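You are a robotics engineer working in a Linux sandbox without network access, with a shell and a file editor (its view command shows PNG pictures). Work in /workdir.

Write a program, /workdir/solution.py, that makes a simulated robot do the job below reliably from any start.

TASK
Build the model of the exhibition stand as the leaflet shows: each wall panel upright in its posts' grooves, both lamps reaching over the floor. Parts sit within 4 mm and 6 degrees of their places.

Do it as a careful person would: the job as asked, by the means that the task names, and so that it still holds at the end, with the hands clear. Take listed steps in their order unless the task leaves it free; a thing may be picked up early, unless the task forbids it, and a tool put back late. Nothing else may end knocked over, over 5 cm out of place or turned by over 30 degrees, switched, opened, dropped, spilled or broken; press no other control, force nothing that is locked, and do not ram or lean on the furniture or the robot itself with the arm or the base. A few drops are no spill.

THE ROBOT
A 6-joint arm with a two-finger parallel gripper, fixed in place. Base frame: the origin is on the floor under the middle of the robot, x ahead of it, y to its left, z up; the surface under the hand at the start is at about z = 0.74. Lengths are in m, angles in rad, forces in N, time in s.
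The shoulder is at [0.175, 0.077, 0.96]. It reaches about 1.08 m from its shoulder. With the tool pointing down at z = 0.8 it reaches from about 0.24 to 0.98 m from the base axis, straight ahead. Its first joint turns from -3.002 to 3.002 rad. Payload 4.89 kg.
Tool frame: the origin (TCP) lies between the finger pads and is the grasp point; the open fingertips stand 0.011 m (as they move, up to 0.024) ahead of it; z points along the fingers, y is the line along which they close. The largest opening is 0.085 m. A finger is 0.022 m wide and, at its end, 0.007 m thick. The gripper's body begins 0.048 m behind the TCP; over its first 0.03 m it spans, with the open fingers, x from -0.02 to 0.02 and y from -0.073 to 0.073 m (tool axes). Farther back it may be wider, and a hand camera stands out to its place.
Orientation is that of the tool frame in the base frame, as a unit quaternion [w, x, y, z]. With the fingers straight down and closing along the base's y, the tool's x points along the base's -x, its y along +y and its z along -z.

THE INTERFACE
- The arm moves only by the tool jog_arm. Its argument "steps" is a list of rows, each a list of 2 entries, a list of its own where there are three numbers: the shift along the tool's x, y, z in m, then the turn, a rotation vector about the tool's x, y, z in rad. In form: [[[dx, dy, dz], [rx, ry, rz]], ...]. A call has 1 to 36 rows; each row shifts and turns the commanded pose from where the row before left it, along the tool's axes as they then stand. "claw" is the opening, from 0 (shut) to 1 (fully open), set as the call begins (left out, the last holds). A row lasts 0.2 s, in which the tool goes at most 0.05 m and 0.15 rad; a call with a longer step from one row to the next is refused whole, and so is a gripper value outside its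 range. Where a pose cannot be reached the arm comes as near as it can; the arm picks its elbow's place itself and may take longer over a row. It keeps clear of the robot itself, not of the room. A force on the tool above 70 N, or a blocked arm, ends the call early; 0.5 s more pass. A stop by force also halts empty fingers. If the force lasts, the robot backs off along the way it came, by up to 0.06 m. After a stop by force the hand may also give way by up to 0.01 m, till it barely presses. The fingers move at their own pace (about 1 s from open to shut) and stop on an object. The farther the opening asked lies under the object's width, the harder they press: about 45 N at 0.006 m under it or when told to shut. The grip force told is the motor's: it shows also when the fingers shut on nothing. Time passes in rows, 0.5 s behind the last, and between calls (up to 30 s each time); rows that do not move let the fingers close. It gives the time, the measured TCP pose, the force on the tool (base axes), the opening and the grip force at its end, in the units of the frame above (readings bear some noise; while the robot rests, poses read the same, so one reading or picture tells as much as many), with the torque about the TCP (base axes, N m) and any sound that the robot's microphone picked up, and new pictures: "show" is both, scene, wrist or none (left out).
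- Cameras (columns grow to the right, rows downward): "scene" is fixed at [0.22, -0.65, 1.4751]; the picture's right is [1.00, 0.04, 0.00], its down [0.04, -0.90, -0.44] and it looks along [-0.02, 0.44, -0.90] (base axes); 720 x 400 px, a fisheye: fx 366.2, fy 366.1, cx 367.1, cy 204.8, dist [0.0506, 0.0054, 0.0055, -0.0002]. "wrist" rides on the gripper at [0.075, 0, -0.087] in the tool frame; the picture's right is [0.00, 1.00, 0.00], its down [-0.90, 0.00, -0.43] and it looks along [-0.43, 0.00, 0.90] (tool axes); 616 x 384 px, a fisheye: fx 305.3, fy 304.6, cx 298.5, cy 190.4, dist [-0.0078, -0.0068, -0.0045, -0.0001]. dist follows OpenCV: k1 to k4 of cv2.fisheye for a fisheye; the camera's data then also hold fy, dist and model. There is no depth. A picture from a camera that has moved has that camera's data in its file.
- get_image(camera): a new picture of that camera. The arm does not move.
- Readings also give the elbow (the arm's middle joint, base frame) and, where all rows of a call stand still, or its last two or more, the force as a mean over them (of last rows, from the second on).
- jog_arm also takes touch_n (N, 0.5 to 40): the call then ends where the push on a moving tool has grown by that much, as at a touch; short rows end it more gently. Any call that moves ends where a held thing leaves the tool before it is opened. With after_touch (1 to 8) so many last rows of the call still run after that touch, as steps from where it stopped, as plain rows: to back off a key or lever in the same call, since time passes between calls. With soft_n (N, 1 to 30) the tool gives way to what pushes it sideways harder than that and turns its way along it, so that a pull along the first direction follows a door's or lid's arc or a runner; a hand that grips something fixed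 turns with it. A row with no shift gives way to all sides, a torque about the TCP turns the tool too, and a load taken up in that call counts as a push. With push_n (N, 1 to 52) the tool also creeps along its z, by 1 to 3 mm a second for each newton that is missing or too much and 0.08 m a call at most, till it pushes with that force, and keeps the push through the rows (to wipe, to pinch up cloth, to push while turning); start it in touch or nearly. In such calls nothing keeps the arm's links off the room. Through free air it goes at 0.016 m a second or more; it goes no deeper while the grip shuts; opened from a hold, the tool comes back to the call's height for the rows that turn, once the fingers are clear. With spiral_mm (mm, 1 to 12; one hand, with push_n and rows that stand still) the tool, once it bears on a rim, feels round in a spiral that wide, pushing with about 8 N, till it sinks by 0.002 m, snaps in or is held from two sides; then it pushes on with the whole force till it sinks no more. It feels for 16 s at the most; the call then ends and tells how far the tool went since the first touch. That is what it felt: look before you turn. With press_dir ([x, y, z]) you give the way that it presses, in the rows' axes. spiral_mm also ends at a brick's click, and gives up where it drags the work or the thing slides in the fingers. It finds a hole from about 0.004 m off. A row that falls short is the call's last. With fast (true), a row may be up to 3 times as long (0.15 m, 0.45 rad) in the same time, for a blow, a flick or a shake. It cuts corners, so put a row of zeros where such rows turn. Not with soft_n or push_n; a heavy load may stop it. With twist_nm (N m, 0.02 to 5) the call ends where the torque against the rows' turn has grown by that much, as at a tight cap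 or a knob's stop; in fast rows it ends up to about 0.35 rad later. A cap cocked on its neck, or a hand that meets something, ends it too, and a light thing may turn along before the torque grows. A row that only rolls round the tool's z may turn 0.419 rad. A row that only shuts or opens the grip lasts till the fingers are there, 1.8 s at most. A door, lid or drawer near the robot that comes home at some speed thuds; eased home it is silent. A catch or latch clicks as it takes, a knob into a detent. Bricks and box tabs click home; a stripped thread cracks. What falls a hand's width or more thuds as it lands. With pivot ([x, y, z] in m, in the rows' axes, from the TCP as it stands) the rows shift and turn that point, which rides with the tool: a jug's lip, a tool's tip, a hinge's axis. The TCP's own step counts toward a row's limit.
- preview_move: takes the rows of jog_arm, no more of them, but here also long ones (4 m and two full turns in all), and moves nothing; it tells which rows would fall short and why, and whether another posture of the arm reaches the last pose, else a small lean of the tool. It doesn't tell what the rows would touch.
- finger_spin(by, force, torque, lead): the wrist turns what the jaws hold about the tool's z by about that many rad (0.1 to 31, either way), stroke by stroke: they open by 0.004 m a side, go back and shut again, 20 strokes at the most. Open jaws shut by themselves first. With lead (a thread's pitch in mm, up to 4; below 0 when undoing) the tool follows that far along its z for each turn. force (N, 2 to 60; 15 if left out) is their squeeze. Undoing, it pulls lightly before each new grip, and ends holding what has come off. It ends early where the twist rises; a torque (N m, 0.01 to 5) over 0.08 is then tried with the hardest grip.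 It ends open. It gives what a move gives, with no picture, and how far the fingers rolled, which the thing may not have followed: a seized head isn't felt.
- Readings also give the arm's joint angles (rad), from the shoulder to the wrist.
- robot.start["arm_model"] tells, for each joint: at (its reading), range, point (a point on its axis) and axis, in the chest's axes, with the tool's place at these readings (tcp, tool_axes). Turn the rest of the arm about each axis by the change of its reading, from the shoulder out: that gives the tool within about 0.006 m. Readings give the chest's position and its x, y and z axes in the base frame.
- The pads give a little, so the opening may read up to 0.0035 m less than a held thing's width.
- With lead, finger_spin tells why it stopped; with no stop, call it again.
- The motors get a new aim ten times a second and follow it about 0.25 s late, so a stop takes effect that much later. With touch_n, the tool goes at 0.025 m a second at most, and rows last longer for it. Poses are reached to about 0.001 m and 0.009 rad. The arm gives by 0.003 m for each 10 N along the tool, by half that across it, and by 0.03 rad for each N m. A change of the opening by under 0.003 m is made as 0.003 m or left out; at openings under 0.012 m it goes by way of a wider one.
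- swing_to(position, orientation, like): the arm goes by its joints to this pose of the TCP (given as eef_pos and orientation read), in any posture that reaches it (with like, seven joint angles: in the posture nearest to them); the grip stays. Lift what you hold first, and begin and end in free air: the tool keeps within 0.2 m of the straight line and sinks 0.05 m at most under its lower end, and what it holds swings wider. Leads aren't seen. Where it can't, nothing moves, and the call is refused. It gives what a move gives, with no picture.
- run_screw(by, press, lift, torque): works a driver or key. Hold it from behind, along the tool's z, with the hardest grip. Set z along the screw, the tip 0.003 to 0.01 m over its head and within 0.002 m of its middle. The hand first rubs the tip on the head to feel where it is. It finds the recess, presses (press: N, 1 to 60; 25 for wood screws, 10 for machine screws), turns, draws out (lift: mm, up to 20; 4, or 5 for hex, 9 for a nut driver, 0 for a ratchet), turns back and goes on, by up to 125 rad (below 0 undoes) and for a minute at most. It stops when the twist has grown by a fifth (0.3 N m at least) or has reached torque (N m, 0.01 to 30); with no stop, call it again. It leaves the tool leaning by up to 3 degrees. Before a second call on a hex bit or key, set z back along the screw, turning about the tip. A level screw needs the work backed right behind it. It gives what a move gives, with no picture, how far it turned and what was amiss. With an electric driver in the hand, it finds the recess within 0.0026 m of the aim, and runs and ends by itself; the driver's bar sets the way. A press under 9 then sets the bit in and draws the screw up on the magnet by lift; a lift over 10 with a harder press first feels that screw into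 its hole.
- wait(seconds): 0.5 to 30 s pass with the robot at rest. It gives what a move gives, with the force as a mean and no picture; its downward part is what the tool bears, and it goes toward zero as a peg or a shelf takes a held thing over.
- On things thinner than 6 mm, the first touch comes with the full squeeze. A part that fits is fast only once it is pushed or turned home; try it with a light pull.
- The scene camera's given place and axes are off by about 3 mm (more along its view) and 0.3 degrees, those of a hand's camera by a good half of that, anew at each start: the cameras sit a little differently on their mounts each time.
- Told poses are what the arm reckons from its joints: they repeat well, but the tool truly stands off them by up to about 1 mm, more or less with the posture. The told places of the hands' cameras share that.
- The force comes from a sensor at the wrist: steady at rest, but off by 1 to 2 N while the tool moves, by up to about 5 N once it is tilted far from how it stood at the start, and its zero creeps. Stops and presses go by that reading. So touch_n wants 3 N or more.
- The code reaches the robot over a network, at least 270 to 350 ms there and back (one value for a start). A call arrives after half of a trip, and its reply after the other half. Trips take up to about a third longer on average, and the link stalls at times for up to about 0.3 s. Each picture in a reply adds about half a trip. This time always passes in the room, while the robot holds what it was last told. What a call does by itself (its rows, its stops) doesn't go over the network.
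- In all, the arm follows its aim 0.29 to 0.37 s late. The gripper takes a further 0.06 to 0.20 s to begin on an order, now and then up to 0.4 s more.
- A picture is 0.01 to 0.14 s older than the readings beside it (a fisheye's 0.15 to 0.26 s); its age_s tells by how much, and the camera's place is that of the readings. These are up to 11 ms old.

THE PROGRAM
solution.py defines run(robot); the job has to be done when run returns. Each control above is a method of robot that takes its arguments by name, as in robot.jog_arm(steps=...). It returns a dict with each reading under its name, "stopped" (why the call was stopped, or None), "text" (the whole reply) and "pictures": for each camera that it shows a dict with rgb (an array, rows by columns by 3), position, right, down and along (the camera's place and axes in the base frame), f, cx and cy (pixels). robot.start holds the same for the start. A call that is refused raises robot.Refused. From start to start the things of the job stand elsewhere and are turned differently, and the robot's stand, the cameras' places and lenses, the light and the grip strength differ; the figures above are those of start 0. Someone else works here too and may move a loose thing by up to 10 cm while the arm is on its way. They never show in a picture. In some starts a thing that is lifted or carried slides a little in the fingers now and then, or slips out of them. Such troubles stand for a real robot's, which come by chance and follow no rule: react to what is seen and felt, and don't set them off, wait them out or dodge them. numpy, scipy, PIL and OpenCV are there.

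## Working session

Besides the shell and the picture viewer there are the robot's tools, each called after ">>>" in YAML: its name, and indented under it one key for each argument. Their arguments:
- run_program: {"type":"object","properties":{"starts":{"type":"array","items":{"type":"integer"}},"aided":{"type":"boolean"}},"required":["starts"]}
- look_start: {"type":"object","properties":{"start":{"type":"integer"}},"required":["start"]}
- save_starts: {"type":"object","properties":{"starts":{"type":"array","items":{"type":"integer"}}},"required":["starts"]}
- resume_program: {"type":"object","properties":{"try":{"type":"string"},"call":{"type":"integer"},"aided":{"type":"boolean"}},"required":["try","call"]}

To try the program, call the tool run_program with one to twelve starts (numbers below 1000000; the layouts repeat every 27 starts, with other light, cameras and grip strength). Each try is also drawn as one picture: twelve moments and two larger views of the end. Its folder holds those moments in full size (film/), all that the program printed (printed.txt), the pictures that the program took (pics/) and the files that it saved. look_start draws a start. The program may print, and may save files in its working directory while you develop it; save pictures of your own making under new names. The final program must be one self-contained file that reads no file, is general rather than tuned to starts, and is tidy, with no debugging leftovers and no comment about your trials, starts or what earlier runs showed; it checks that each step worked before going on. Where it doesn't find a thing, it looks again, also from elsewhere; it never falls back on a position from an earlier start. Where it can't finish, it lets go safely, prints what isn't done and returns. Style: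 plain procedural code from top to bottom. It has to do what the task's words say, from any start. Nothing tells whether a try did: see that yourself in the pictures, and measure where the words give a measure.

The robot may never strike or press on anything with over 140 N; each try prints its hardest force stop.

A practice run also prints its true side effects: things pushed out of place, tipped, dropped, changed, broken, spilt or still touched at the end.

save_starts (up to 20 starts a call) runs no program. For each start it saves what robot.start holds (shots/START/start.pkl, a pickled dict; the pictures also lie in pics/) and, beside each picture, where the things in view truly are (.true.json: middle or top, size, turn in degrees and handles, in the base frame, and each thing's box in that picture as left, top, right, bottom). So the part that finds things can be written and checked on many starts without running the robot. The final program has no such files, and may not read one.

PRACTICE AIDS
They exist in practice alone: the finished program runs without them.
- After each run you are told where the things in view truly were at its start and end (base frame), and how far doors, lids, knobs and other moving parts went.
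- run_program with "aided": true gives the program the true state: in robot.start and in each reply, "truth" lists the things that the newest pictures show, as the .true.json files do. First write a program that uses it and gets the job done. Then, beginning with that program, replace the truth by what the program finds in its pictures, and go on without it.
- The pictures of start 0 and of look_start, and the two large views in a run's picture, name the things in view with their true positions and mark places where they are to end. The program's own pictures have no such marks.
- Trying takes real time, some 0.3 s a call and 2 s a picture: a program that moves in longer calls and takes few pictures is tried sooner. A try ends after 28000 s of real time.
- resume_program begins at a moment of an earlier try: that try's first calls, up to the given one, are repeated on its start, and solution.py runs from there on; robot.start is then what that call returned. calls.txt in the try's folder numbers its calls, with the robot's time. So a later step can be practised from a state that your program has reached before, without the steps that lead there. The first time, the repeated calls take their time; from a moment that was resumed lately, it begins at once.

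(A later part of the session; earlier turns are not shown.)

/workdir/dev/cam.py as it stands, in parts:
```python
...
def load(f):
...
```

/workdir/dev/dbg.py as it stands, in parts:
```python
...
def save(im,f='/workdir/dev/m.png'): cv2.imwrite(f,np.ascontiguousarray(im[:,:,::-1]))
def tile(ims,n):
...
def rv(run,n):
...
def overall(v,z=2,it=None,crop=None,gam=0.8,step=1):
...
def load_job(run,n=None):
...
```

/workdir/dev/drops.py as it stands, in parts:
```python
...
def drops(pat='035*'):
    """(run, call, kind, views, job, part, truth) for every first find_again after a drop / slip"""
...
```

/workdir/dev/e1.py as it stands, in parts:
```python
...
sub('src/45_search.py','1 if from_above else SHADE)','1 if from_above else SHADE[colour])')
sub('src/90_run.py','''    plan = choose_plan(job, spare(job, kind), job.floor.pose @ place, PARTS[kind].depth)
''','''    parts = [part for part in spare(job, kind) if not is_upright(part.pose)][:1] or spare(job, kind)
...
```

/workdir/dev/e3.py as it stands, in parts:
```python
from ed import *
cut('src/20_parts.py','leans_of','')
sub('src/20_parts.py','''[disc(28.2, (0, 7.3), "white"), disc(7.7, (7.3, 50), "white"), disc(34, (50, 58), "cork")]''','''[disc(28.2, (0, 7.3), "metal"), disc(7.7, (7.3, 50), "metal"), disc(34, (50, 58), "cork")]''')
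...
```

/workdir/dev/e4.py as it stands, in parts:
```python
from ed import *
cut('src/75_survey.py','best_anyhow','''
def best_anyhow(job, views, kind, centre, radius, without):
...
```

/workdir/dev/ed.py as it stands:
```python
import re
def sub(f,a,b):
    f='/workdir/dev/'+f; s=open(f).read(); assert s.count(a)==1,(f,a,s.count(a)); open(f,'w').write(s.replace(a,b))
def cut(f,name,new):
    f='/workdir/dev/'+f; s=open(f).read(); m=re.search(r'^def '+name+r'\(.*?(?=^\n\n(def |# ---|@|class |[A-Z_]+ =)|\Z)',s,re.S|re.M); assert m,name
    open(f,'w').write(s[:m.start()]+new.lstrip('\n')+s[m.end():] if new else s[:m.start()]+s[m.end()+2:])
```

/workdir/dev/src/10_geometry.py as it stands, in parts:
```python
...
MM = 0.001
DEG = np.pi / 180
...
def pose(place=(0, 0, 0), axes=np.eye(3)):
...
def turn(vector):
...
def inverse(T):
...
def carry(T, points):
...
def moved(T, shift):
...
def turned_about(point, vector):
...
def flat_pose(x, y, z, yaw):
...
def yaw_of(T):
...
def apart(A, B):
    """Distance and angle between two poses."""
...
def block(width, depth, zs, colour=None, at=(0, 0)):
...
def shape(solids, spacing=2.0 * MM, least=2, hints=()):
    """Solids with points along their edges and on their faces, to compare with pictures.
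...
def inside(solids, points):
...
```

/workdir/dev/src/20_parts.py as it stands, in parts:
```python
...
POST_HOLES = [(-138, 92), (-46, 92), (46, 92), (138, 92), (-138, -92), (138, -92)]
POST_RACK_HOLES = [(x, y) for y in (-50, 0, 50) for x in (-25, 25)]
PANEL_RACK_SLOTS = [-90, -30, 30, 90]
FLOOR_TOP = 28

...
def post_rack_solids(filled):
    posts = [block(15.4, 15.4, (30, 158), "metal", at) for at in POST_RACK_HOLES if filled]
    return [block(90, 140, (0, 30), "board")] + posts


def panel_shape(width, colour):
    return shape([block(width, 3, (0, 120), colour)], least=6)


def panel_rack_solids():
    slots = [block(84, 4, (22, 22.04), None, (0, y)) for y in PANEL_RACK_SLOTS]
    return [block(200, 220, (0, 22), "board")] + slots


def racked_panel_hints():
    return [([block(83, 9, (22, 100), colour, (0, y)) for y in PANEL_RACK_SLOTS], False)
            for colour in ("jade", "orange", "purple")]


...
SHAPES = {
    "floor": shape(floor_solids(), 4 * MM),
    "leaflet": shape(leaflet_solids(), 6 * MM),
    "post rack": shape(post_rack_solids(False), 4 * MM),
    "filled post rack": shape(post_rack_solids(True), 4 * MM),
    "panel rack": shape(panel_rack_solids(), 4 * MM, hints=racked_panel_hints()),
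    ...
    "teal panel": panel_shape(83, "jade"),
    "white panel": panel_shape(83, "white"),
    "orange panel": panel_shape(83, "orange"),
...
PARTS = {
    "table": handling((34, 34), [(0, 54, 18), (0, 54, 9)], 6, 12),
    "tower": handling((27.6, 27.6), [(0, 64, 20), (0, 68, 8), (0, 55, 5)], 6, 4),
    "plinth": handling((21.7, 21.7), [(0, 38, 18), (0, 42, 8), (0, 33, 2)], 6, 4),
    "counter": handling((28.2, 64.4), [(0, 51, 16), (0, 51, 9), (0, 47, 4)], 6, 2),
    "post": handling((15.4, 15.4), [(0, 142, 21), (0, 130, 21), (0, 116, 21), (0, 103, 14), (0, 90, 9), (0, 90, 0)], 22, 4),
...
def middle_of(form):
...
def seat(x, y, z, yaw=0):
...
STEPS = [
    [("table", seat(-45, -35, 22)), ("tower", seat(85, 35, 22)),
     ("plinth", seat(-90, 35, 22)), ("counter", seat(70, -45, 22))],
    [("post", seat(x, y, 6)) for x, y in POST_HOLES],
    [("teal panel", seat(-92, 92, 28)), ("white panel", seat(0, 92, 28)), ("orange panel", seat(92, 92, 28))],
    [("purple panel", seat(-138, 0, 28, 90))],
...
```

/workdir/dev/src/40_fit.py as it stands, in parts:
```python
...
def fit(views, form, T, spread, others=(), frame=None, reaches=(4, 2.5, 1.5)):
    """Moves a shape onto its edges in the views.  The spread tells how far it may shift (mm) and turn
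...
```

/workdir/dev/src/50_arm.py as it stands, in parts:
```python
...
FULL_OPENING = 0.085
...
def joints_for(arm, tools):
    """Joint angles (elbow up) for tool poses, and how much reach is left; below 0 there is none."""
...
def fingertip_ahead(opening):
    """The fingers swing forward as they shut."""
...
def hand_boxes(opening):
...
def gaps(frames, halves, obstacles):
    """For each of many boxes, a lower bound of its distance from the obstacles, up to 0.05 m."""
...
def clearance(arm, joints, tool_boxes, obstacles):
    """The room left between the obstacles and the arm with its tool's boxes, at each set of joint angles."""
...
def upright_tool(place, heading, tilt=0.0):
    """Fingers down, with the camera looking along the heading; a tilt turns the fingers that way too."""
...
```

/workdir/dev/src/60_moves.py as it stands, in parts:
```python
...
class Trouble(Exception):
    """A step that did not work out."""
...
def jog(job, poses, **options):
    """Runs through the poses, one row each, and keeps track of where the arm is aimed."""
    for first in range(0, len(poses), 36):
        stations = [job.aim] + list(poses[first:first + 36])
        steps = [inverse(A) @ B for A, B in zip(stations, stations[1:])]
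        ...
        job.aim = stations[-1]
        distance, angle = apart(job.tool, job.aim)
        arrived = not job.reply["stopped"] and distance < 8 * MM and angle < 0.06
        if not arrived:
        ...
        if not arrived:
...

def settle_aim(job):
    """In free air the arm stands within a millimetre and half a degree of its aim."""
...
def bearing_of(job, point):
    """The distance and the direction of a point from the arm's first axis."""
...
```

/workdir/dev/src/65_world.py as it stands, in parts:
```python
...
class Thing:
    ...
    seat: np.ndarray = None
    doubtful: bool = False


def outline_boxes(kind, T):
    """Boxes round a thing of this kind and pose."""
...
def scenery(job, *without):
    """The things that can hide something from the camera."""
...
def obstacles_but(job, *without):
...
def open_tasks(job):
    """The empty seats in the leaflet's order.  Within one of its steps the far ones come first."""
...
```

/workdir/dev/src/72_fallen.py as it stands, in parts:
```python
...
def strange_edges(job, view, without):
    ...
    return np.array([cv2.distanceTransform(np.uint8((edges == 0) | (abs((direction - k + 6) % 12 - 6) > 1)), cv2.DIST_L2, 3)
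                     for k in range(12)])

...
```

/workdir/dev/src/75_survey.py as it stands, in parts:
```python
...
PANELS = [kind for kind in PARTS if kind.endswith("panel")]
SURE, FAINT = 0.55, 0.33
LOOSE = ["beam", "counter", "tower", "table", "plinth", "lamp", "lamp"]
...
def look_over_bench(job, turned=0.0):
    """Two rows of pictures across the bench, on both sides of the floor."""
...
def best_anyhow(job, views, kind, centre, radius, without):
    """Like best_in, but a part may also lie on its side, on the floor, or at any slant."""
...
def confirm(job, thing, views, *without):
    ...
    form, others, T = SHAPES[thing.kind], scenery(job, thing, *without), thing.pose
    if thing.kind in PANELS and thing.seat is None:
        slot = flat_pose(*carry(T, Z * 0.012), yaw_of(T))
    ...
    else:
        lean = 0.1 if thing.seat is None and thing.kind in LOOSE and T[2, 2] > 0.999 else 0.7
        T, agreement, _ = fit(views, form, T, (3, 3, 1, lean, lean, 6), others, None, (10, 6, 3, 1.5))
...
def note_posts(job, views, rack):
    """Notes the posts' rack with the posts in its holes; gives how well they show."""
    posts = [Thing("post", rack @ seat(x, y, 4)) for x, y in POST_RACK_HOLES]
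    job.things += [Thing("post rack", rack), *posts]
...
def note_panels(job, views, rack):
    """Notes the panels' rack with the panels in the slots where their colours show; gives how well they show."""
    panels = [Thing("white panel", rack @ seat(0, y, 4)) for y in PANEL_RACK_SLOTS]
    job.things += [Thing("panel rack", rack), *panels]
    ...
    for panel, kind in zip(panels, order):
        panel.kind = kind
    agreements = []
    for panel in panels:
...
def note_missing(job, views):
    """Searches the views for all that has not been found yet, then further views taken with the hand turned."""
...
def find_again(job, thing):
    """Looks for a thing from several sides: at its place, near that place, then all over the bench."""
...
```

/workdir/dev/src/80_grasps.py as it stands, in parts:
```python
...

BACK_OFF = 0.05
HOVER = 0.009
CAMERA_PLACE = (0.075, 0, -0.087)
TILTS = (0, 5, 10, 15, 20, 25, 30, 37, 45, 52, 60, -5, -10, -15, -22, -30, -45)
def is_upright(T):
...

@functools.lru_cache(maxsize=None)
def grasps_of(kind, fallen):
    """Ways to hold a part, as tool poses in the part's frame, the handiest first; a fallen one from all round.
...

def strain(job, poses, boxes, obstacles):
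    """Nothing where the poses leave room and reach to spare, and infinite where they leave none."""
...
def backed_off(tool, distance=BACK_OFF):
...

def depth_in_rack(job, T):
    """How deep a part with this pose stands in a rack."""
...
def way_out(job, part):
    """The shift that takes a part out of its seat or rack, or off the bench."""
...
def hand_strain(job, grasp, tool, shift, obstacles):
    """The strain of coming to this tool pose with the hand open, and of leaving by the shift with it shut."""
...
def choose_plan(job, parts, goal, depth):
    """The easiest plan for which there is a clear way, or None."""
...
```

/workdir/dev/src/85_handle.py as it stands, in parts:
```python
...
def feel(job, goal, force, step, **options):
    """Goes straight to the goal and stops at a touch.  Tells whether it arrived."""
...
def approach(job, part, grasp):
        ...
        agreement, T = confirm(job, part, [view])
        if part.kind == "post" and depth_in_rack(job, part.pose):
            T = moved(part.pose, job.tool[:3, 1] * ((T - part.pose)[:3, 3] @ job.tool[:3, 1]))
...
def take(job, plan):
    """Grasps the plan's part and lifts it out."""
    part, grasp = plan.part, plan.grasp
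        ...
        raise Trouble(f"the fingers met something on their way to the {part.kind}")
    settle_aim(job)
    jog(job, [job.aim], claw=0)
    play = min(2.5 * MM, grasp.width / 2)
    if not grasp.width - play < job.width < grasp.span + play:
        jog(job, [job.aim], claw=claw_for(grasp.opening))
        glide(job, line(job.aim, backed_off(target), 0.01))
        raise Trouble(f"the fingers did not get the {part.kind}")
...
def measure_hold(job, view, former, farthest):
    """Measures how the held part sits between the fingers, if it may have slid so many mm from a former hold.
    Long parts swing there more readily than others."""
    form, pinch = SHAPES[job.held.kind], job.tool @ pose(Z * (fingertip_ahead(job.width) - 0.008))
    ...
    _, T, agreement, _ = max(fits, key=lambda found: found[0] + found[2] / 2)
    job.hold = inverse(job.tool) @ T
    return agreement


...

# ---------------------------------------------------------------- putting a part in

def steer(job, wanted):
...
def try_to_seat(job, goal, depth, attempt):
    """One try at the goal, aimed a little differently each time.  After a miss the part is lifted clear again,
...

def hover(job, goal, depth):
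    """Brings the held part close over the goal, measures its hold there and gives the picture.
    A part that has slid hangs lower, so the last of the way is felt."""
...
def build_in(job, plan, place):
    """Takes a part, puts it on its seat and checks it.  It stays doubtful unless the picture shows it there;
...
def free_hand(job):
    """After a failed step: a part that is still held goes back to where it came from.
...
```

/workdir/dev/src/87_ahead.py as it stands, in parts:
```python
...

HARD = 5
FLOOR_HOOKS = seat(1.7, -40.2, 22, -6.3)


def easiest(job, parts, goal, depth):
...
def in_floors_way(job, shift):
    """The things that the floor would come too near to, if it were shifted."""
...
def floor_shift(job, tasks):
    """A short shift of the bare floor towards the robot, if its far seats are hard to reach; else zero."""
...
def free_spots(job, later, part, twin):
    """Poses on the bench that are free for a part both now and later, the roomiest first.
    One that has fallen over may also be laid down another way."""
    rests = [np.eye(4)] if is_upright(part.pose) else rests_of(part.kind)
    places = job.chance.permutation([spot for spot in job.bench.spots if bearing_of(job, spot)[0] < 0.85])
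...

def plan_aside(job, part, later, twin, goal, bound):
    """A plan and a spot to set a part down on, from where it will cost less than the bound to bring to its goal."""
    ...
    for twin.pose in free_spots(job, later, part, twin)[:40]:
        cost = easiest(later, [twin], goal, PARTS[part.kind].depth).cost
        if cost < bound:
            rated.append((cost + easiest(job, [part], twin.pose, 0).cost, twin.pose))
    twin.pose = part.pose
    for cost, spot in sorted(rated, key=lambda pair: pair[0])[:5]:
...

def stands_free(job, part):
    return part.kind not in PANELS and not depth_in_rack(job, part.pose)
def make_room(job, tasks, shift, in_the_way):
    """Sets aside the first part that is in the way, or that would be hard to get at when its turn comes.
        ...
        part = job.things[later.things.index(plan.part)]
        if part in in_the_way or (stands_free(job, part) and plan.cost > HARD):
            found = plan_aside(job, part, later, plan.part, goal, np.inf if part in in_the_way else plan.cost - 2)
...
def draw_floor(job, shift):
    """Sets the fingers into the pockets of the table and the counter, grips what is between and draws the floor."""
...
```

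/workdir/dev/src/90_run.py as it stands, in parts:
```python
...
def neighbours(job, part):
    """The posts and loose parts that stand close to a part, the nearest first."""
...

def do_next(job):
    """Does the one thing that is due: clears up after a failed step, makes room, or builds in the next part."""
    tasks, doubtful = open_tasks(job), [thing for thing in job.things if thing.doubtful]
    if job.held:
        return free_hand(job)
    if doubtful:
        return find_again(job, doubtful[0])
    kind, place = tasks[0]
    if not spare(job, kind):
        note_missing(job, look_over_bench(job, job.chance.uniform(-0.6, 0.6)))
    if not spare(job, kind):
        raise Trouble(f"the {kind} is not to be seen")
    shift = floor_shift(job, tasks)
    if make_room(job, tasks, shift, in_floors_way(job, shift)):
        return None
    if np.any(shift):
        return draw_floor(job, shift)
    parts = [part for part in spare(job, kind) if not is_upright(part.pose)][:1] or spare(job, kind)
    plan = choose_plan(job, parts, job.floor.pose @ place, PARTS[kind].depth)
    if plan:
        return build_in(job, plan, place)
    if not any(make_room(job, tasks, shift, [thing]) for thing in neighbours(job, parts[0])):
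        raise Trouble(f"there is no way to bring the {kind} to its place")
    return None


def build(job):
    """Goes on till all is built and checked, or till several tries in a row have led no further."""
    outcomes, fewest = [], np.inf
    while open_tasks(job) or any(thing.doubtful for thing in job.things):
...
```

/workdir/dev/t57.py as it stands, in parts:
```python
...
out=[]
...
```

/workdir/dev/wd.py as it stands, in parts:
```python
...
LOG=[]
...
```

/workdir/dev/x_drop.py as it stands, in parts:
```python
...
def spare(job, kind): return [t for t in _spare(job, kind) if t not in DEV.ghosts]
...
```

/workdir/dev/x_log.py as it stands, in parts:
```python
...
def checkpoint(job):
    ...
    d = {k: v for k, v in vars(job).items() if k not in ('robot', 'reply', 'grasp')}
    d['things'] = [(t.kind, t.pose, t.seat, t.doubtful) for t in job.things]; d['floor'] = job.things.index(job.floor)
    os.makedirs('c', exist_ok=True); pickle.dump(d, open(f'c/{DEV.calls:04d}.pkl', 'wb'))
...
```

View /workdir/dev/m.png

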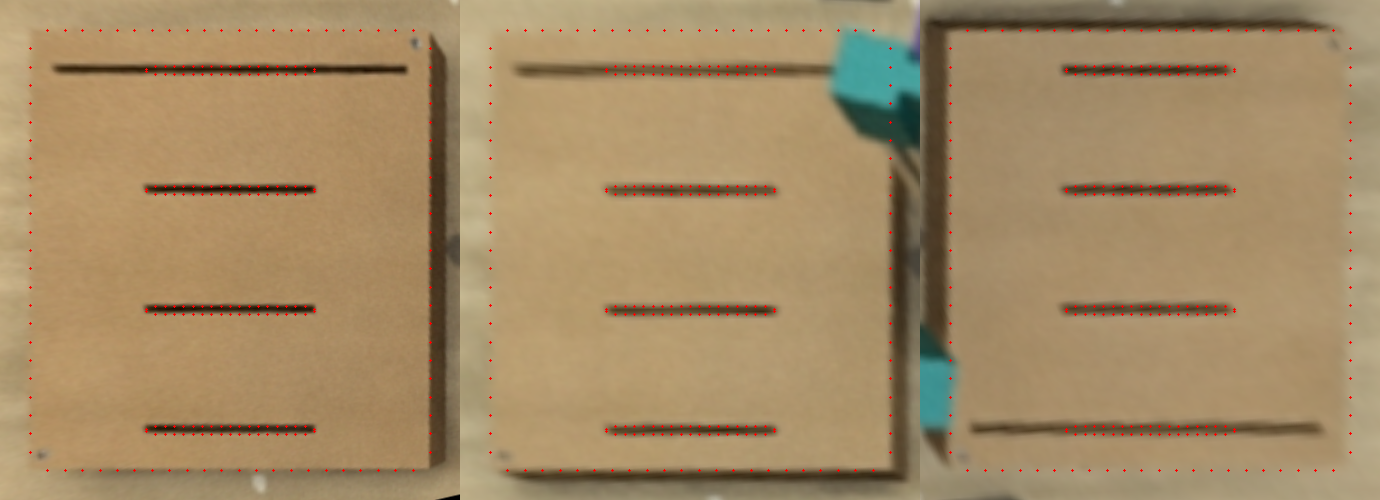

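```bash
cd /workdir/dev; cat > e_.py <<'E'
from ed import *
# striped panels
cut('src/20_parts.py','panel_shape','''
def panel_shape(width, colour, stripe="white"):
    return shape([block(width, 3, (0, 120), colour), block(width + 0.08, 3.08, (16.8, 24), stripe)], least=6)
''')
sub('src/20_parts.py','panel_shape(83, "white")','panel_shape(83, "white", "jade")')
sub('src/20_parts.py','''POST_RACK_HOLES = [(x, y) for y in (-50, 0, 50) for x in (-25, 25)]
PANEL_RACK_SLOTS = [-90, -30, 30, 90]
''','''SLOTS = {"post rack": [(x, y) for y in (-50, 0, 50) for x in (-25, 25)],
         "panel rack": [(0, y) for y in (-90, -30, 30, 90)]}
''')
sub('src/20_parts.py','for at in POST_RACK_HOLES if filled','for at in SLOTS["post rack"] if filled')
sub('src/20_parts.py','block(84, 4, (22, 22.04), None, (0, y)) for y in PANEL_RACK_SLOTS','block(84, 4, (22, 22.04), None, at) for at in SLOTS["panel rack"]')
sub('src/20_parts.py','colour, (0, y)) for y in PANEL_RACK_SLOTS','colour, at) for at in SLOTS["panel rack"]')
sub('src/75_survey.py','for x, y in POST_RACK_HOLES','for x, y in SLOTS["post rack"]')
sub('src/75_survey.py','rack @ seat(0, y, 4)) for y in PANEL_RACK_SLOTS','rack @ seat(x, y, 4)) for x, y in SLOTS["panel rack"]')
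sub('src/75_survey.py','        panel.kind = kind\n','        panel.kind, panel.home = kind, panel.pose\n')
sub('src/65_world.py','    doubtful: bool = False\n','    doubtful: bool = False\n    home: np.ndarray = None\n')
sub('src/75_survey.py','if thing.kind in PANELS and thing.seat is None:','if thing.kind in PANELS and not stands_free(job, thing):')
sub('src/75_survey.py','lean = 0.1 if thing.seat is None and thing.kind in LOOSE and T[2, 2] > 0.999 else 0.7','lean = 0.1 if thing.seat is None and thing.kind in LOOSE and T[2, 2] > 0.999 else 0.7')
cut('src/87_ahead.py','stands_free','')
cut('src/80_grasps.py','depth_in_rack','''
def rack_round(job, T):
    """The rack in which a part with this pose stands, or None."""
    racks = (thing for thing in job.things if thing.kind in SLOTS and is_upright(T))
    return next((rack for rack in racks if inside(SHAPES[rack.kind]["solids"], carry(inverse(rack.pose), [T[:3, 3]]))), None)


def depth_in_rack(job, T):
    rack = rack_round(job, T)
    return job.level + SHAPES[rack.kind]["high"][2] - T[2, 3] if rack else 0
''')
sub('src/75_survey.py','not stands_free(job, thing)','rack_round(job, T)')
sub('src/87_ahead.py','(stands_free(job, part) and plan.cost > HARD)','(plan.cost > HARD and not rack_round(job, part.pose))')
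sub('src/85_handle.py','if part.kind == "post" and depth_in_rack(job, part.pose):','if part.kind == "post" and rack_round(job, part.pose):')
# grasps
s=open('src/80_grasps.py').read(); a=s.index('@functools.lru_cache(maxsize=None)\ndef grasps_of'); b=s.index('def strain(')
s=s[:a]+'''def pinches_of(kind, fallen):
    """Poses of the fingertips on a part, each with its width there, how far they bite and how awkward it is.
    A fallen part is taken from all round; a beam also by top and underside, and a narrow panel by its edges."""
    how = PARTS[kind]
    headings, tilts, grips = max(how.turns, 4), TILTS, how.grips
    if fallen:
        tilts = range(-180, 180, 15)
        grips = [(x, z, bite) for bite in (9, 5, 2) for x, z in dict.fromkeys(grip[:2] for grip in grips)]
    for k, tilt, (rank, (x, z, bite)) in itertools.product(range(headings), tilts, enumerate(grips)):
        if how.widths[k % 2] and not (k % 2 and x):
            tips = seat(x, 0, z) @ upright_tool((0, 0, 0), 2 * np.pi * k / headings, tilt * DEG) @ pose(Z * bite * MM)
            yield tips, how.widths[k % 2] * MM, bite, (tilt / 25 if tilt >= 0 else 0.5 - tilt / 15) + 0.25 * rank
    if fallen and kind == "beam":
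        for x, side, heading, tilt in itertools.product((-60, 60, 0), (1, -1), (0, np.pi), (0, 0.3)):
            yield seat(x, 0, 11) @ turn(X * side * np.pi / 2) @ upright_tool(-Z * MM, heading, tilt), 22 * MM, 6, tilt
    if fallen and kind in PANELS and kind != "purple panel":
        for z, heading, tilt in itertools.product((110, 95), (90, -90), (45, 35, 55, -55, -65)):
            corner = pose(np.array([11 * np.sign(tilt), 0, -3]) * MM)
            yield seat(0, 0, z, heading) @ upright_tool((0, 0, 0), 0, tilt * DEG) @ corner, 83 * MM, 3, abs(tilt) / 25


@functools.lru_cache(maxsize=None)
def grasps_of(kind, fallen):
    """Ways to hold a part, as tool poses in the part's frame, the handiest first.  Any for a fallen one is hard.
    Jaws that come askew turn a small part square as they shut, or else span it by its corners."""
    found = []
    for tips, width, bite, penalty in pinches_of(kind, fallen):
        tool = tips @ pose(-Z * fingertip_ahead(width))
        frames, halves = map(np.array, zip(*(hand_boxes if kind == "lamp" else body_boxes)(width + 8 * MM)))
        if gaps(tool @ frames, halves, outline_boxes(kind, np.eye(4))).min() < (1.5 if kind == "lamp" else 4) * MM:
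            continue
        aside, _, ahead = carry(inverse(tool), -Z * 0.02) - CAMERA_PLACE
        blind = (abs(carry(tool, CAMERA_PLACE)[0]) < PARTS[kind].end) + 2 * (aside > 0.15 * ahead)
        penalty += 2.5 * blind + (width > 0.06) + 3 * (bite < 6)
        penalty = HARD + penalty / 2 if fallen else penalty
        for gap, skew, extra in ((9, 0, 0), (4, 0, 0.8), (4, 20, 4), (4, -20, 4)):
            span = width * (1 + abs(skew) / 72)
            if skew == 0 or (kind in ("tower", "plinth", "lamp") and bite > 6 and not fallen):
                found.append(SimpleNamespace(tool=tool, taking=turn(Z * skew * DEG) @ tool, width=width, span=span,
                                             opening=min(span + 2 * gap * MM, FULL_OPENING), penalty=penalty + extra))
    return sorted(found, key=lambda grasp: grasp.penalty)


'''+s[b:]
s=s.replace('BACK_OFF = 0.05\n','HARD = 5\nBACK_OFF = 0.05\n'); open('src/80_grasps.py','w').write(s)
sub('src/87_ahead.py','HARD = 5\n','')
# take
sub('src/85_handle.py','''    settle_aim(job)
    jog(job, [job.aim], claw=0)
    play = min(2.5 * MM, grasp.width / 2)
    if not grasp.width - play < job.width < grasp.span + play:''','''    settle_aim(job)
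    if grasp.width > 0.08:
        feel(job, backed_off(job.aim, -9 * MM), 4, MM)
    jog(job, [job.aim], claw=0)
    play = min(6 * MM if part.kind == "counter" else 2.5 * MM, grasp.width / 2)
    if not grasp.width - play < job.width < grasp.span + play:''')
sub('src/85_handle.py','"""Grasps the plan\'s part and lifts it out."""','"""Grasps the plan\'s part and lifts it out.  For a panel\'s edges the fingertips feel on down to what it lies on."""')
sub('src/85_handle.py','''    job.hold = inverse(job.tool) @ T
    return agreement
''','''    tipped, better, _ = fit([view], form, T, (1, 0.5, 1, 3, 3, 0.1), others, pinch, (8, 6, 4, 2.5, 1.5))
    job.hold = inverse(job.tool) @ (tipped if better > agreement + 0.15 else T)
    return agreement
''')
sub('src/85_handle.py','Long parts swing there more readily than others."""','Long parts swing there more readily than others; one that is held by a thin rim may also tip across the jaws."""')
sub('src/85_handle.py','''# ---------------------------------------------------------------- putting a part in
''','''def measure_slot(job, view, goal):
    """Where the rack's slot lies in this picture, if the goal is in one."""
    rack = rack_round(job, goal)
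    if not rack:
        return goal
    within = inverse(rack.pose) @ goal
    x, y = min(SLOTS[rack.kind], key=lambda at: np.linalg.norm(within[:2, 3] / MM - at))
    T = fit([view], SHAPES[rack.kind], rack.pose, (2, 2, 0.5, 0.1, 0.1, 0.5), scenery(job, rack), pose(goal[:3, 3]))[0]
    return T @ seat(x, y, 4, 90 * round(yaw_of(within) / DEG / 90))


# ---------------------------------------------------------------- putting a part in
''')
sub('src/85_handle.py','''        hover(job, goal, depth)
        if try_to_seat(job, goal, depth, attempt):''','''        if try_to_seat(job, measure_slot(job, hover(job, goal, depth), goal), depth, attempt):''')
sub('src/60_moves.py','distance < 8 * MM and angle','distance < (8 + 0.3 * options.get("touch_n", 0)) * MM and angle')
# aside
sub('src/87_ahead.py','''    One that has fallen over may also be laid down another way."""
''','''    One that has fallen over may also be laid down another way.  A panel stands only in its slot."""
    if part.kind in PANELS:
        return [part.home]
''')
cut('src/87_ahead.py','plan_aside','''
def release_pose(part, spot):
    """Where to let go of a part that is to stand on a spot.  The bench leaves the hand no room to roll a beam
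    all the way from its side, so that is set on the edges of its caps, past its balance."""
    side = round(part.pose[2, 1]) * (part.kind == "beam" and is_upright(spot))
    return moved(spot, Z * abs(side) * 4 * MM) @ turned_about(-Y * side * 11 * MM, X * side * 38 * DEG)


def plan_aside(job, part, later, twin, goal, bound):
    """A plan and a spot to set a part down on, from where it will cost less than the bound to bring to its goal."""
    obstacles, shift = obstacles_but(job, part), way_out(job, part)
    if all(hand_strain(job, grasp, part.pose @ grasp.taking, shift, obstacles) == np.inf
           for grasp in grasps_of(part.kind, not is_upright(part.pose))):
        return None
    rated = []
    for twin.pose in free_spots(job, later, part, twin)[:40]:
        cost, spot = easiest(later, [twin], goal, PARTS[part.kind].depth).cost, release_pose(part, twin.pose)
        if cost < bound:
            rated.append((cost + easiest(job, [part], spot, depth_in_rack(job, spot)).cost, spot))
    twin.pose = part.pose
    for cost, spot in sorted(rated, key=lambda pair: pair[0])[:5]:
        plan = choose_plan(job, [part], spot, depth_in_rack(job, spot)) if cost < np.inf else None
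        if plan:
            return plan, spot @ plan.spin
    return None
''')
sub('x_log.py','(t.kind, t.pose, t.seat, t.doubtful)','(t.kind, t.pose, t.seat, t.doubtful, t.home)')
E
python3 e_.py; grep -n "POST_RACK_HOLES\|PANEL_RACK_SLOTS\|stands_free" src/*.py
cat > t102.py <<'E'
"""dry planning after real drops; found poses are cached"""
from wd import *
from drops import drops
import os
for run,n,kind,views,job,part,tr in [c for c in drops(sys.argv[3]) if len(sys.argv)<5 or any(a in f'{c[0]}:{c[1]}:{c[2]}' for a in sys.argv[4:])][int(sys.argv[1])::int(sys.argv[2])]:
    f=f'cache/found_{run}_{n}.pkl'; t=time.time()
    first=load_job(run)
    for a,b in zip(job.things,first.things):
        if a.kind in PANELS: R=[r for r in job.things if r.kind=='panel rack'][0].pose; a.home=min((R@seat(x,y,4) for x,y in SLOTS['panel rack']),key=lambda T:apart(T,b.pose)[0])
    if not os.path.exists(f):
        pickle.dump(best_anyhow(job,views,kind,carry(part.pose,middle_of(SHAPES[kind])),0.25,[part]),open(f,'wb'))
    r,T=pickle.load(open(f,'rb'))
    if r<FAINT: print(run[-3:],n,kind,'not found',round(r,2)); continue
    if kind=='post': T=max(T,T@turned_about(middle_of(SHAPES['post']),X*np.pi),key=lambda U:2*U[2,2]+bearing_of(job,U[:3,3])[0])
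    part.pose,part.doubtful,part.seat=T,False,None; LOG.clear()
    # earlier ghosts of the harness
    tasks=open_tasks(job); first=[i for i,(k,p) in enumerate(tasks) if k==kind][0]
    skip=[p for k,p in tasks[:first]]
    ot=dbg.open_tasks; dbg.open_tasks=lambda j:[(k,p) for k,p in ot(j) if not any(p is q for q in skip)]
    sd=dbg.set_down
    def sd2(job,goal):
        LOG.append(f'[w{job.plan.grasp.width*1e3:.0f} up{goal[2,2]:.1f}]')
        if job.held.kind=='beam' and goal[2,2]>.7: goal=flat_pose(*goal[:2,3],job.level,yaw_of(goal))
        sd(job,goal)
    dbg.set_down=sd2
    try:
        for k in range(9):
            if part.seat is None: do_next(job)
    except Trouble as e: LOG.append('NO')
    dbg.open_tasks=ot; dbg.set_down=sd
    print(run[-3:],n,kind,f'{r:.2f} up {T[2,:3].round(2)} r {bearing_of(job,T[:3,3])[0]:.2f} z {(carry(T,middle_of(SHAPES[kind]))[2]-job.level)*1e3:.0f}',*LOG,'OK' if part.seat is not None else '--',round(time.time()-t),flush=True)
E
export OMP_NUM_THREADS=1; (timeout 560 python3 t102.py 0 2 '03[456]*' panel beam > /tmp/a0 2>&1 & timeout 560 python3 t102.py 1 2 '03[456]*' panel beam > /tmp/a1 2>&1; wait); cat /tmp/a0 /tmp/a1
```

```text
348 225 white panel 0.72 up [ 0.01  1.   -0.  ] r 0.80 z 24 NO -- 16
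350 341 white panel 0.73 up [ 0. -1. -0.] r 0.74 z 31 NO -- 17
351 319 white panel 0.41 up [-0.    0.15  0.99] r 0.61 z 87 OK 17
352 322 white panel 0.72 up [-0.23 -0.06  0.97] r 0.75 z 71 [w3 up1.0] ASIDE:whit5.3 OK 15
353 522 orange panel not found 0.24
350 299 teal panel 0.52 up [-0.97 -0.25  0.01] r 0.93 z 64 NO -- 15
350 503 beam 0.53 up [ 0. -0.  1.] r 0.57 z 11 OK 1
351 995 beam 0.54 up [ 0.05  1.   -0.02] r 0.45 z 33 [w22 up0.0] ASIDE:beam5.0 [w10 up1.0] ASIDE:beam8.1 OK 71
352 423 beam 0.64 up [-0.12  0.97  0.22] r 0.58 z 30 [w22 up0.0] ASIDE:beam6.5 [w10 up1.0] ASIDE:beam8.4 OK 55
402 320 beam 0.66 up [-0.    1.    0.01] r 0.57 z 11 [w22 up0.0] ASIDE:beam5.4 [w10 up1.0] ASIDE:beam5.4 OK 36
```

```bash
cd /workdir/dev; cat > t103.py <<'E'
from wd import *
from drops import drops
for run,n,kind,views,job,part,tr in [c for c in drops('03[45]*') if f'{c[0][-3:]}:{c[1]}' in ('348:225','350:341')]:
    first=load_job(run)
    for a,b in zip(job.things,first.things):
        if a.kind in PANELS: R=[r for r in job.things if r.kind=='panel rack'][0].pose; a.home=min((R@seat(x,y,4) for x,y in SLOTS['panel rack']),key=lambda T:apart(T,b.pose)[0])
    part.pose=pickle.load(open(f'cache/found_{run}_{n}.pkl','rb'))[1]; obs=obstacles_but(job,part)
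    print(run, 'panel up dir vs radial', (np.arctan2(*part.pose[1::-1,2])-bearing_of(job,part.pose[:3,3])[1])/DEG, 'home r',bearing_of(job,part.home[:3,3])[0])
    for g in grasps_of(kind,True):
        if g.width>.08 and g.penalty==min(h.penalty for h in grasps_of(kind,True) if h.tool is g.tool):
            o=[]
            for T in (part.pose@g.tool,part.home@g.tool,part.home@turn(Z*np.pi)@g.tool):
                j,r=joints_for(job.arm,[T]); o.append(f'reach {r[0]*1e3:.0f} gap {clearance(job.arm,j,hand_boxes(.085),obs)[0]*1e3:.0f} z{T[2,2]:.1f}')
            print(round(g.penalty,1),(g.tool[:3,3]*1e3).round(),g.tool[2,0].round(1),'|'.join(o))
ims=[overall(rv('034_start348',226),1,it=[]),overall(rv('035_start350',342),1,it=[]),overall(rv('035_start350',300),1,it=[]),overall(rv('035_start352',323),1,it=[])]
save(tile(ims,2))
E
python3 t103.py
```

```text
034_start348 panel up dir vs radial 57.444757922134954 home r 0.7644018809208244
9.0 [ -0. -18. 116.] -0.6 reach -1000 gap -126 z0.6|reach 7 gap 14 z-0.8|reach 256 gap 50 z-0.8
9.0 [ -0.  18. 116.] -0.6 reach -1000 gap -38 z-0.6|reach 256 gap 50 z-0.8|reach 7 gap 14 z-0.8
9.0 [ -0. -18. 101.] -0.6 reach -1000 gap -128 z0.6|reach 10 gap 6 z-0.8|reach 258 gap 50 z-0.8
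9.0 [ -0.  18. 101.] -0.6 reach -1000 gap -47 z-0.6|reach 258 gap 50 z-0.8|reach 10 gap 6 z-0.8
9.2 [ -0. -18. 113.] -0.7 reach -1000 gap -149 z0.7|reach -1000 gap 18 z-0.7|reach 271 gap 50 z-0.7
9.2 [ -0.  18. 113.] -0.7 reach -1000 gap -36 z-0.7|reach 271 gap 50 z-0.7|reach -1000 gap 18 z-0.7
9.2 [ -0. -18.  98.] -0.7 reach -1000 gap -151 z0.7|reach -1000 gap 6 z-0.7|reach 271 gap 50 z-0.7
9.2 [-0. 18. 98.] -0.7 reach -1000 gap -43 z-0.7|reach 271 gap 50 z-0.7|reach -1000 gap 6 z-0.7
9.4 [ -0. -18. 109.] -0.8 reach -1000 gap -168 z0.8|reach -1000 gap -13 z-0.6|reach 276 gap 50 z-0.6
9.4 [  0.  18. 109.] 0.8 reach -1000 gap -27 z-0.8|reach 276 gap 50 z-0.6|reach -1000 gap -10 z-0.6
9.4 [ -0.  18. 109.] -0.8 reach -1000 gap -27 z-0.8|reach 276 gap 50 z-0.6|reach -1000 gap -13 z-0.6
9.4 [  0. -18. 109.] 0.8 reach -1000 gap -168 z0.8|reach -1000 gap -10 z-0.6|reach 276 gap 50 z-0.6
9.4 [ -0. -18.  94.] -0.8 reach -1000 gap -170 z0.8|reach -1000 gap -13 z-0.6|reach 274 gap 50 z-0.6
9.4 [ 0. 18. 94.] 0.8 reach -1000 gap -35 z-0.8|reach 274 gap 50 z-0.6|reach -1000 gap -13 z-0.6
9.4 [-0. 18. 94.] -0.8 reach -1000 gap -35 z-0.8|reach 274 gap 50 z-0.6|reach -1000 gap -13 z-0.6
9.4 [  0. -18.  94.] 0.8 reach -1000 gap -170 z0.8|reach -1000 gap -13 z-0.6|reach 274 gap 50 z-0.6
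9.6 [  0.  18. 106.] 0.9 reach -1000 gap -20 z-0.9|reach 267 gap 50 z-0.4|reach -1000 gap -12 z-0.4
9.6 [  0. -18. 106.] 0.9 reach -1000 gap -182 z0.9|reach -1000 gap -12 z-0.4|reach 267 gap 50 z-0.4
9.6 [ 0. 18. 91.] 0.9 reach -1 gap -30 z-0.9|reach 264 gap 42 z-0.4|reach -1000 gap -21 z-0.4
9.6 [  0. -18.  91.] 0.9 reach -1000 gap -184 z0.9|reach -1000 gap -21 z-0.4|reach 264 gap 42 z-0.4
035_start350 panel up dir vs radial -94.92165690246476 home r 0.8015538602412865
9.0 [ -0. -18. 116.] -0.6 reach 126 gap -12 z-0.6|reach -1000 gap 14 z-0.8|reach 223 gap 50 z-0.8
9.0 [ -0.  18. 116.] -0.6 reach -1000 gap -165 z0.6|reach 223 gap 50 z-0.8|reach -1000 gap 14 z-0.8
9.0 [ -0. -18. 101.] -0.6 reach 132 gap -17 z-0.6|reach -1000 gap 4 z-0.8|reach 224 gap 50 z-0.8
9.0 [ -0.  18. 101.] -0.6 reach -1000 gap -166 z0.6|reach 224 gap 50 z-0.8|reach -1000 gap 4 z-0.8
9.2 [ -0. -18. 113.] -0.7 reach 143 gap -16 z-0.7|reach -1000 gap -10 z-0.7|reach 239 gap 50 z-0.7
9.2 [ -0.  18. 113.] -0.7 reach -1000 gap -192 z0.7|reach 239 gap 50 z-0.7|reach -1000 gap -10 z-0.7
9.2 [ -0. -18.  98.] -0.7 reach 148 gap -17 z-0.7|reach -1000 gap -18 z-0.7|reach 239 gap 50 z-0.7
9.2 [-0. 18. 98.] -0.7 reach -1000 gap -193 z0.7|reach 239 gap 50 z-0.7|reach -1000 gap -18 z-0.7
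9.4 [ -0. -18. 109.] -0.8 reach 157 gap -17 z-0.8|reach -1000 gap -25 z-0.6|reach 244 gap 50 z-0.6
9.4 [  0.  18. 109.] 0.8 reach -1000 gap -212 z0.8|reach 244 gap 50 z-0.6|reach -1000 gap 3 z-0.6
9.4 [ -0.  18. 109.] -0.8 reach -1000 gap -212 z0.8|reach 244 gap 50 z-0.6|reach -1000 gap -25 z-0.6
9.4 [  0. -18. 109.] 0.8 reach 157 gap -17 z-0.8|reach -1000 gap 3 z-0.6|reach 244 gap 50 z-0.6
9.4 [ -0. -18.  94.] -0.8 reach 161 gap -17 z-0.8|reach -1000 gap -25 z-0.6|reach 243 gap 50 z-0.6
9.4 [ 0. 18. 94.] 0.8 reach -1000 gap -212 z0.8|reach 243 gap 50 z-0.6|reach -1000 gap 1 z-0.6
9.4 [-0. 18. 94.] -0.8 reach -1000 gap -212 z0.8|reach 243 gap 50 z-0.6|reach -1000 gap -25 z-0.6
9.4 [  0. -18.  94.] 0.8 reach 161 gap -17 z-0.8|reach -1000 gap 1 z-0.6|reach 243 gap 50 z-0.6
9.6 [  0.  18. 106.] 0.9 reach -1000 gap -225 z0.9|reach 237 gap 50 z-0.4|reach -1000 gap 7 z-0.4
9.6 [  0. -18. 106.] 0.9 reach 167 gap -17 z-0.9|reach -1000 gap 7 z-0.4|reach 237 gap 50 z-0.4
9.6 [ 0. 18. 91.] 0.9 reach -1000 gap -225 z0.9|reach 235 gap 43 z-0.4|reach -1000 gap -5 z-0.4
9.6 [  0. -18.  91.] 0.9 reach 170 gap -15 z-0.9|reach -1000 gap -5 z-0.4|reach 235 gap 43 z-0.4
```

View /workdir/dev/m.png

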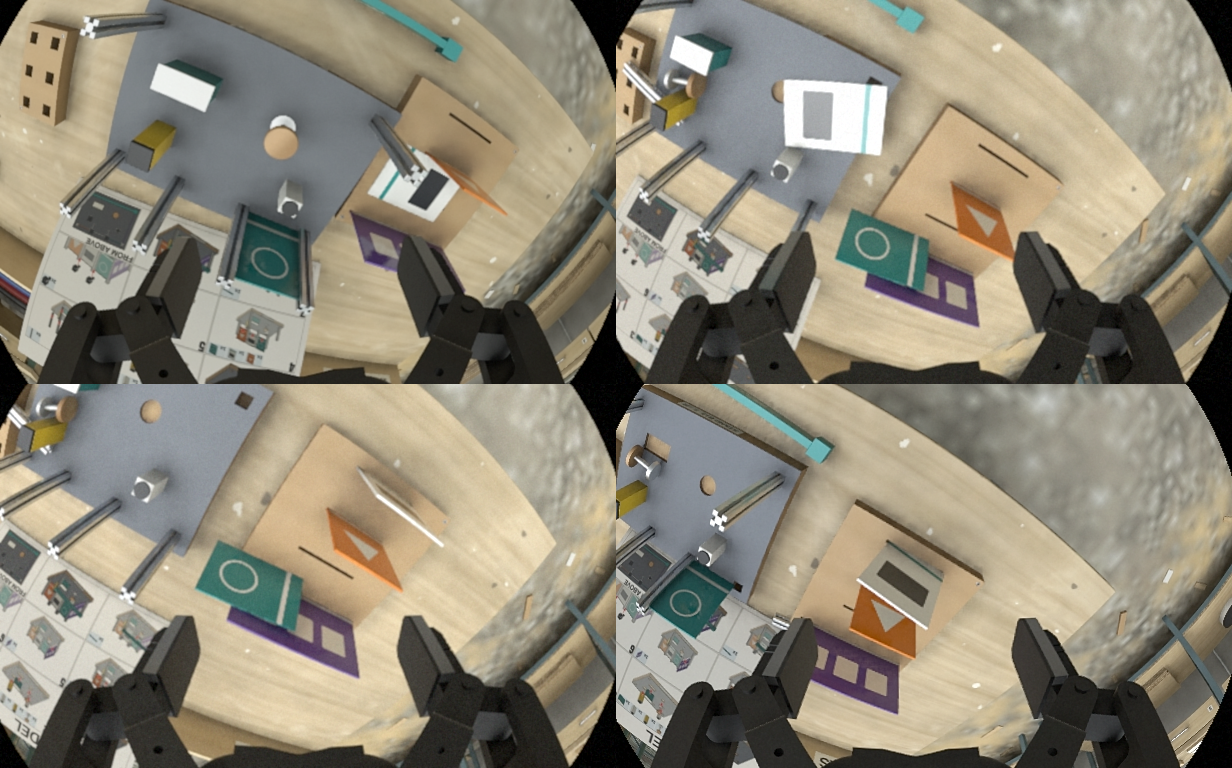

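```bash
cd /workdir/dev; cat > e_.py <<'E'
from ed import *
sub('src/80_grasps.py','''        for x, side, heading, tilt in itertools.product((-60, 60, 0), (1, -1), (0, np.pi), (0, 0.3)):
            yield seat(x, 0, 11) @ turn(X * side * np.pi / 2) @ upright_tool(-Z * MM, heading, tilt), 22 * MM, 6, tilt
''','''        for x, roll, tilt in itertools.product((-60, 60, 0), (90, -90), tilts):
            tips = seat(x, 0, 11) @ turn(X * roll * DEG) @ upright_tool((0, 0, 0), 0, tilt * DEG) @ pose(Z * MM)
            yield tips, 22 * MM, 6, 0
''')
sub('src/80_grasps.py','itertools.product((110, 95), (90, -90), (45, 35, 55, -55, -65))','itertools.product((110, 90, 65), (90, -90), (35, 45, 55, 70, 88, -55, -70, -88))')
sub('src/80_grasps.py','83 * MM, 3, abs(tilt) / 25','83 * MM, 3, -z / 100')
cut('src/87_ahead.py','release_pose','')
sub('src/87_ahead.py','''        cost, spot = easiest(later, [twin], goal, PARTS[part.kind].depth).cost, release_pose(part, twin.pose)
        if cost < bound:
            rated.append((cost + easiest(job, [part], spot, depth_in_rack(job, spot)).cost, spot))
''','''        cost = easiest(later, [twin], goal, PARTS[part.kind].depth).cost
        if cost < bound:
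            rated.append((cost + easiest(job, [part], twin.pose, depth_in_rack(job, twin.pose)).cost, twin.pose))
''')
cut('src/90_run.py','do_next','''
def do_next(job):
    """Does the one thing that is due: clears up after a failed step, makes room, or builds in the next part.
    Within one of the leaflet's steps, a part that cannot be had yet waits for the others."""
    tasks, doubtful = open_tasks(job), [thing for thing in job.things if thing.doubtful]
    if job.held:
        return free_hand(job)
    if doubtful:
        return find_again(job, doubtful[0])
    first = tasks[0][0]
    if not spare(job, first):
        note_missing(job, look_over_bench(job, job.chance.uniform(-0.6, 0.6)))
    if not spare(job, first):
        raise Trouble(f"the {first} is not to be seen")
    shift = floor_shift(job, tasks)
    if make_room(job, tasks, shift, in_floors_way(job, shift)):
        return None
    if np.any(shift):
        return draw_floor(job, shift)
    step = next(dict(step) for step in STEPS if first in dict(step))
    for kind, place in tasks:
        if kind in step and spare(job, kind):
            plan = choose_plan(job, spare(job, kind), job.floor.pose @ place, PARTS[kind].depth)
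            if plan:
                return build_in(job, plan, place)
    if not any(make_room(job, tasks, shift, [thing]) for thing in neighbours(job, spare(job, first)[0])):
        raise Trouble(f"there is no way to bring the {first} to its place")
    return None
''')
sub('t102.py',"        if job.held.kind=='beam' and goal[2,2]>.7: goal=flat_pose(*goal[:2,3],job.level,yaw_of(goal))\n","")
sub('t102.py',"first=[i for i,(k,p) in enumerate(tasks) if k==kind][0]","first=[i for i,(k,p) in enumerate(tasks) if any(k in dict(s) and kind in dict(s) for s in STEPS)][0]")
sub('t102.py',"for k in range(9)","for k in range(12)")
E
python3 e_.py; export OMP_NUM_THREADS=1; (timeout 570 python3 t102.py 0 2 '03[456]*' > /tmp/a0 2>&1 & timeout 570 python3 t102.py 1 2 '03[456]*' > /tmp/a1 2>&1; wait); cat /tmp/a0 /tmp/a1 | sort -k3
```

```text
350 503 beam 0.53 up [ 0. -0.  1.] r 0.57 z 11 OK 0
351 995 beam 0.54 up [ 0.05  1.   -0.02] r 0.45 z 33 [w22 up0.0] ASIDE:beam5.0 [w10 up1.0] ASIDE:beam10.9 OK 60
352 96 counter 0.50 up [ 0.02  0.99 -0.12] r 0.63 z 14 [w64 up1.0] ASIDE:coun10.9 OK 44
343 83 counter 0.66 up [-0.    1.    0.02] r 0.66 z 41 [w64 up1.0] ASIDE:coun9.0 OK 31
350 89 counter 0.75 up [-0.01  1.    0.05] r 0.68 z 40 [w64 up1.0] ASIDE:coun10.2 OK 34
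350 400 lamp 0.52 up [-0. -0.  1.] r 0.96 z 11 [w22 up1.0] ASIDE:lamp7.1 OK 19
350 444 lamp 0.58 up [-0.03  0.   -1.  ] r 0.59 z 11 [w22 up0.0] ASIDE:lamp15.9 [w22 up1.0] ASIDE:lamp10.0 OK 136
352 380 lamp 0.61 up [-0. -0.  1.] r 0.94 z 11 [w22 up1.0] ASIDE:lamp2.2 OK 18
351 28 plinth 0.68 up [-0.03  1.    0.  ] r 0.85 z 11 [w22 up1.0] ASIDE:plin10.8 OK 77
351 216 post 0.54 up [ 0.26  0.97 -0.  ] r 0.55 z 9 [w15 up1.0] ASIDE:post14.2 OK 79
350 152 post 0.55 up [-0.19 -0.98  0.02] r 0.82 z 52 [w15 up1.0] ASIDE:post6.6 OK 152
353 365 post 0.59 up [0. 0. 1.] r 0.84 z 105 OK 21
350 270 post 0.63 up [-0.13 -0.99  0.02] r 0.78 z 37 [w15 up1.0] ASIDE:post12.7 OK 62
352 256 post 0.64 up [-0.09  1.   -0.  ] r 0.66 z 8 [w15 up1.0] ASIDE:post12.4 OK 117
350 241 post 0.67 up [-0.  0.  1.] r 0.75 z 106 OK 16
350 58 table 0.46 up [ 0.81 -0.58  0.07] r 0.73 z 43 NO -- 22
353 106 table 0.56 up [-0.84 -0.5   0.21] r 0.74 z 40 [w34 up1.0] ASIDE:tabl7.3 OK 45
350 299 teal panel 0.52 up [-0.97 -0.25  0.01] r 0.93 z 64 NO -- 5
351 72 tower 0.60 up [-0.01  1.    0.01] r 0.47 z 14 [w28 up1.0] ASIDE:towe11.1 OK 55
351 319 white panel 0.41 up [-0.    0.15  0.99] r 0.61 z 87 OK 1
348 225 white panel 0.72 up [ 0.01  1.   -0.  ] r 0.80 z 24 NO -- 3
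350 341 white panel 0.73 up [ 0. -1. -0.] r 0.74 z 31 NO -- 6
```

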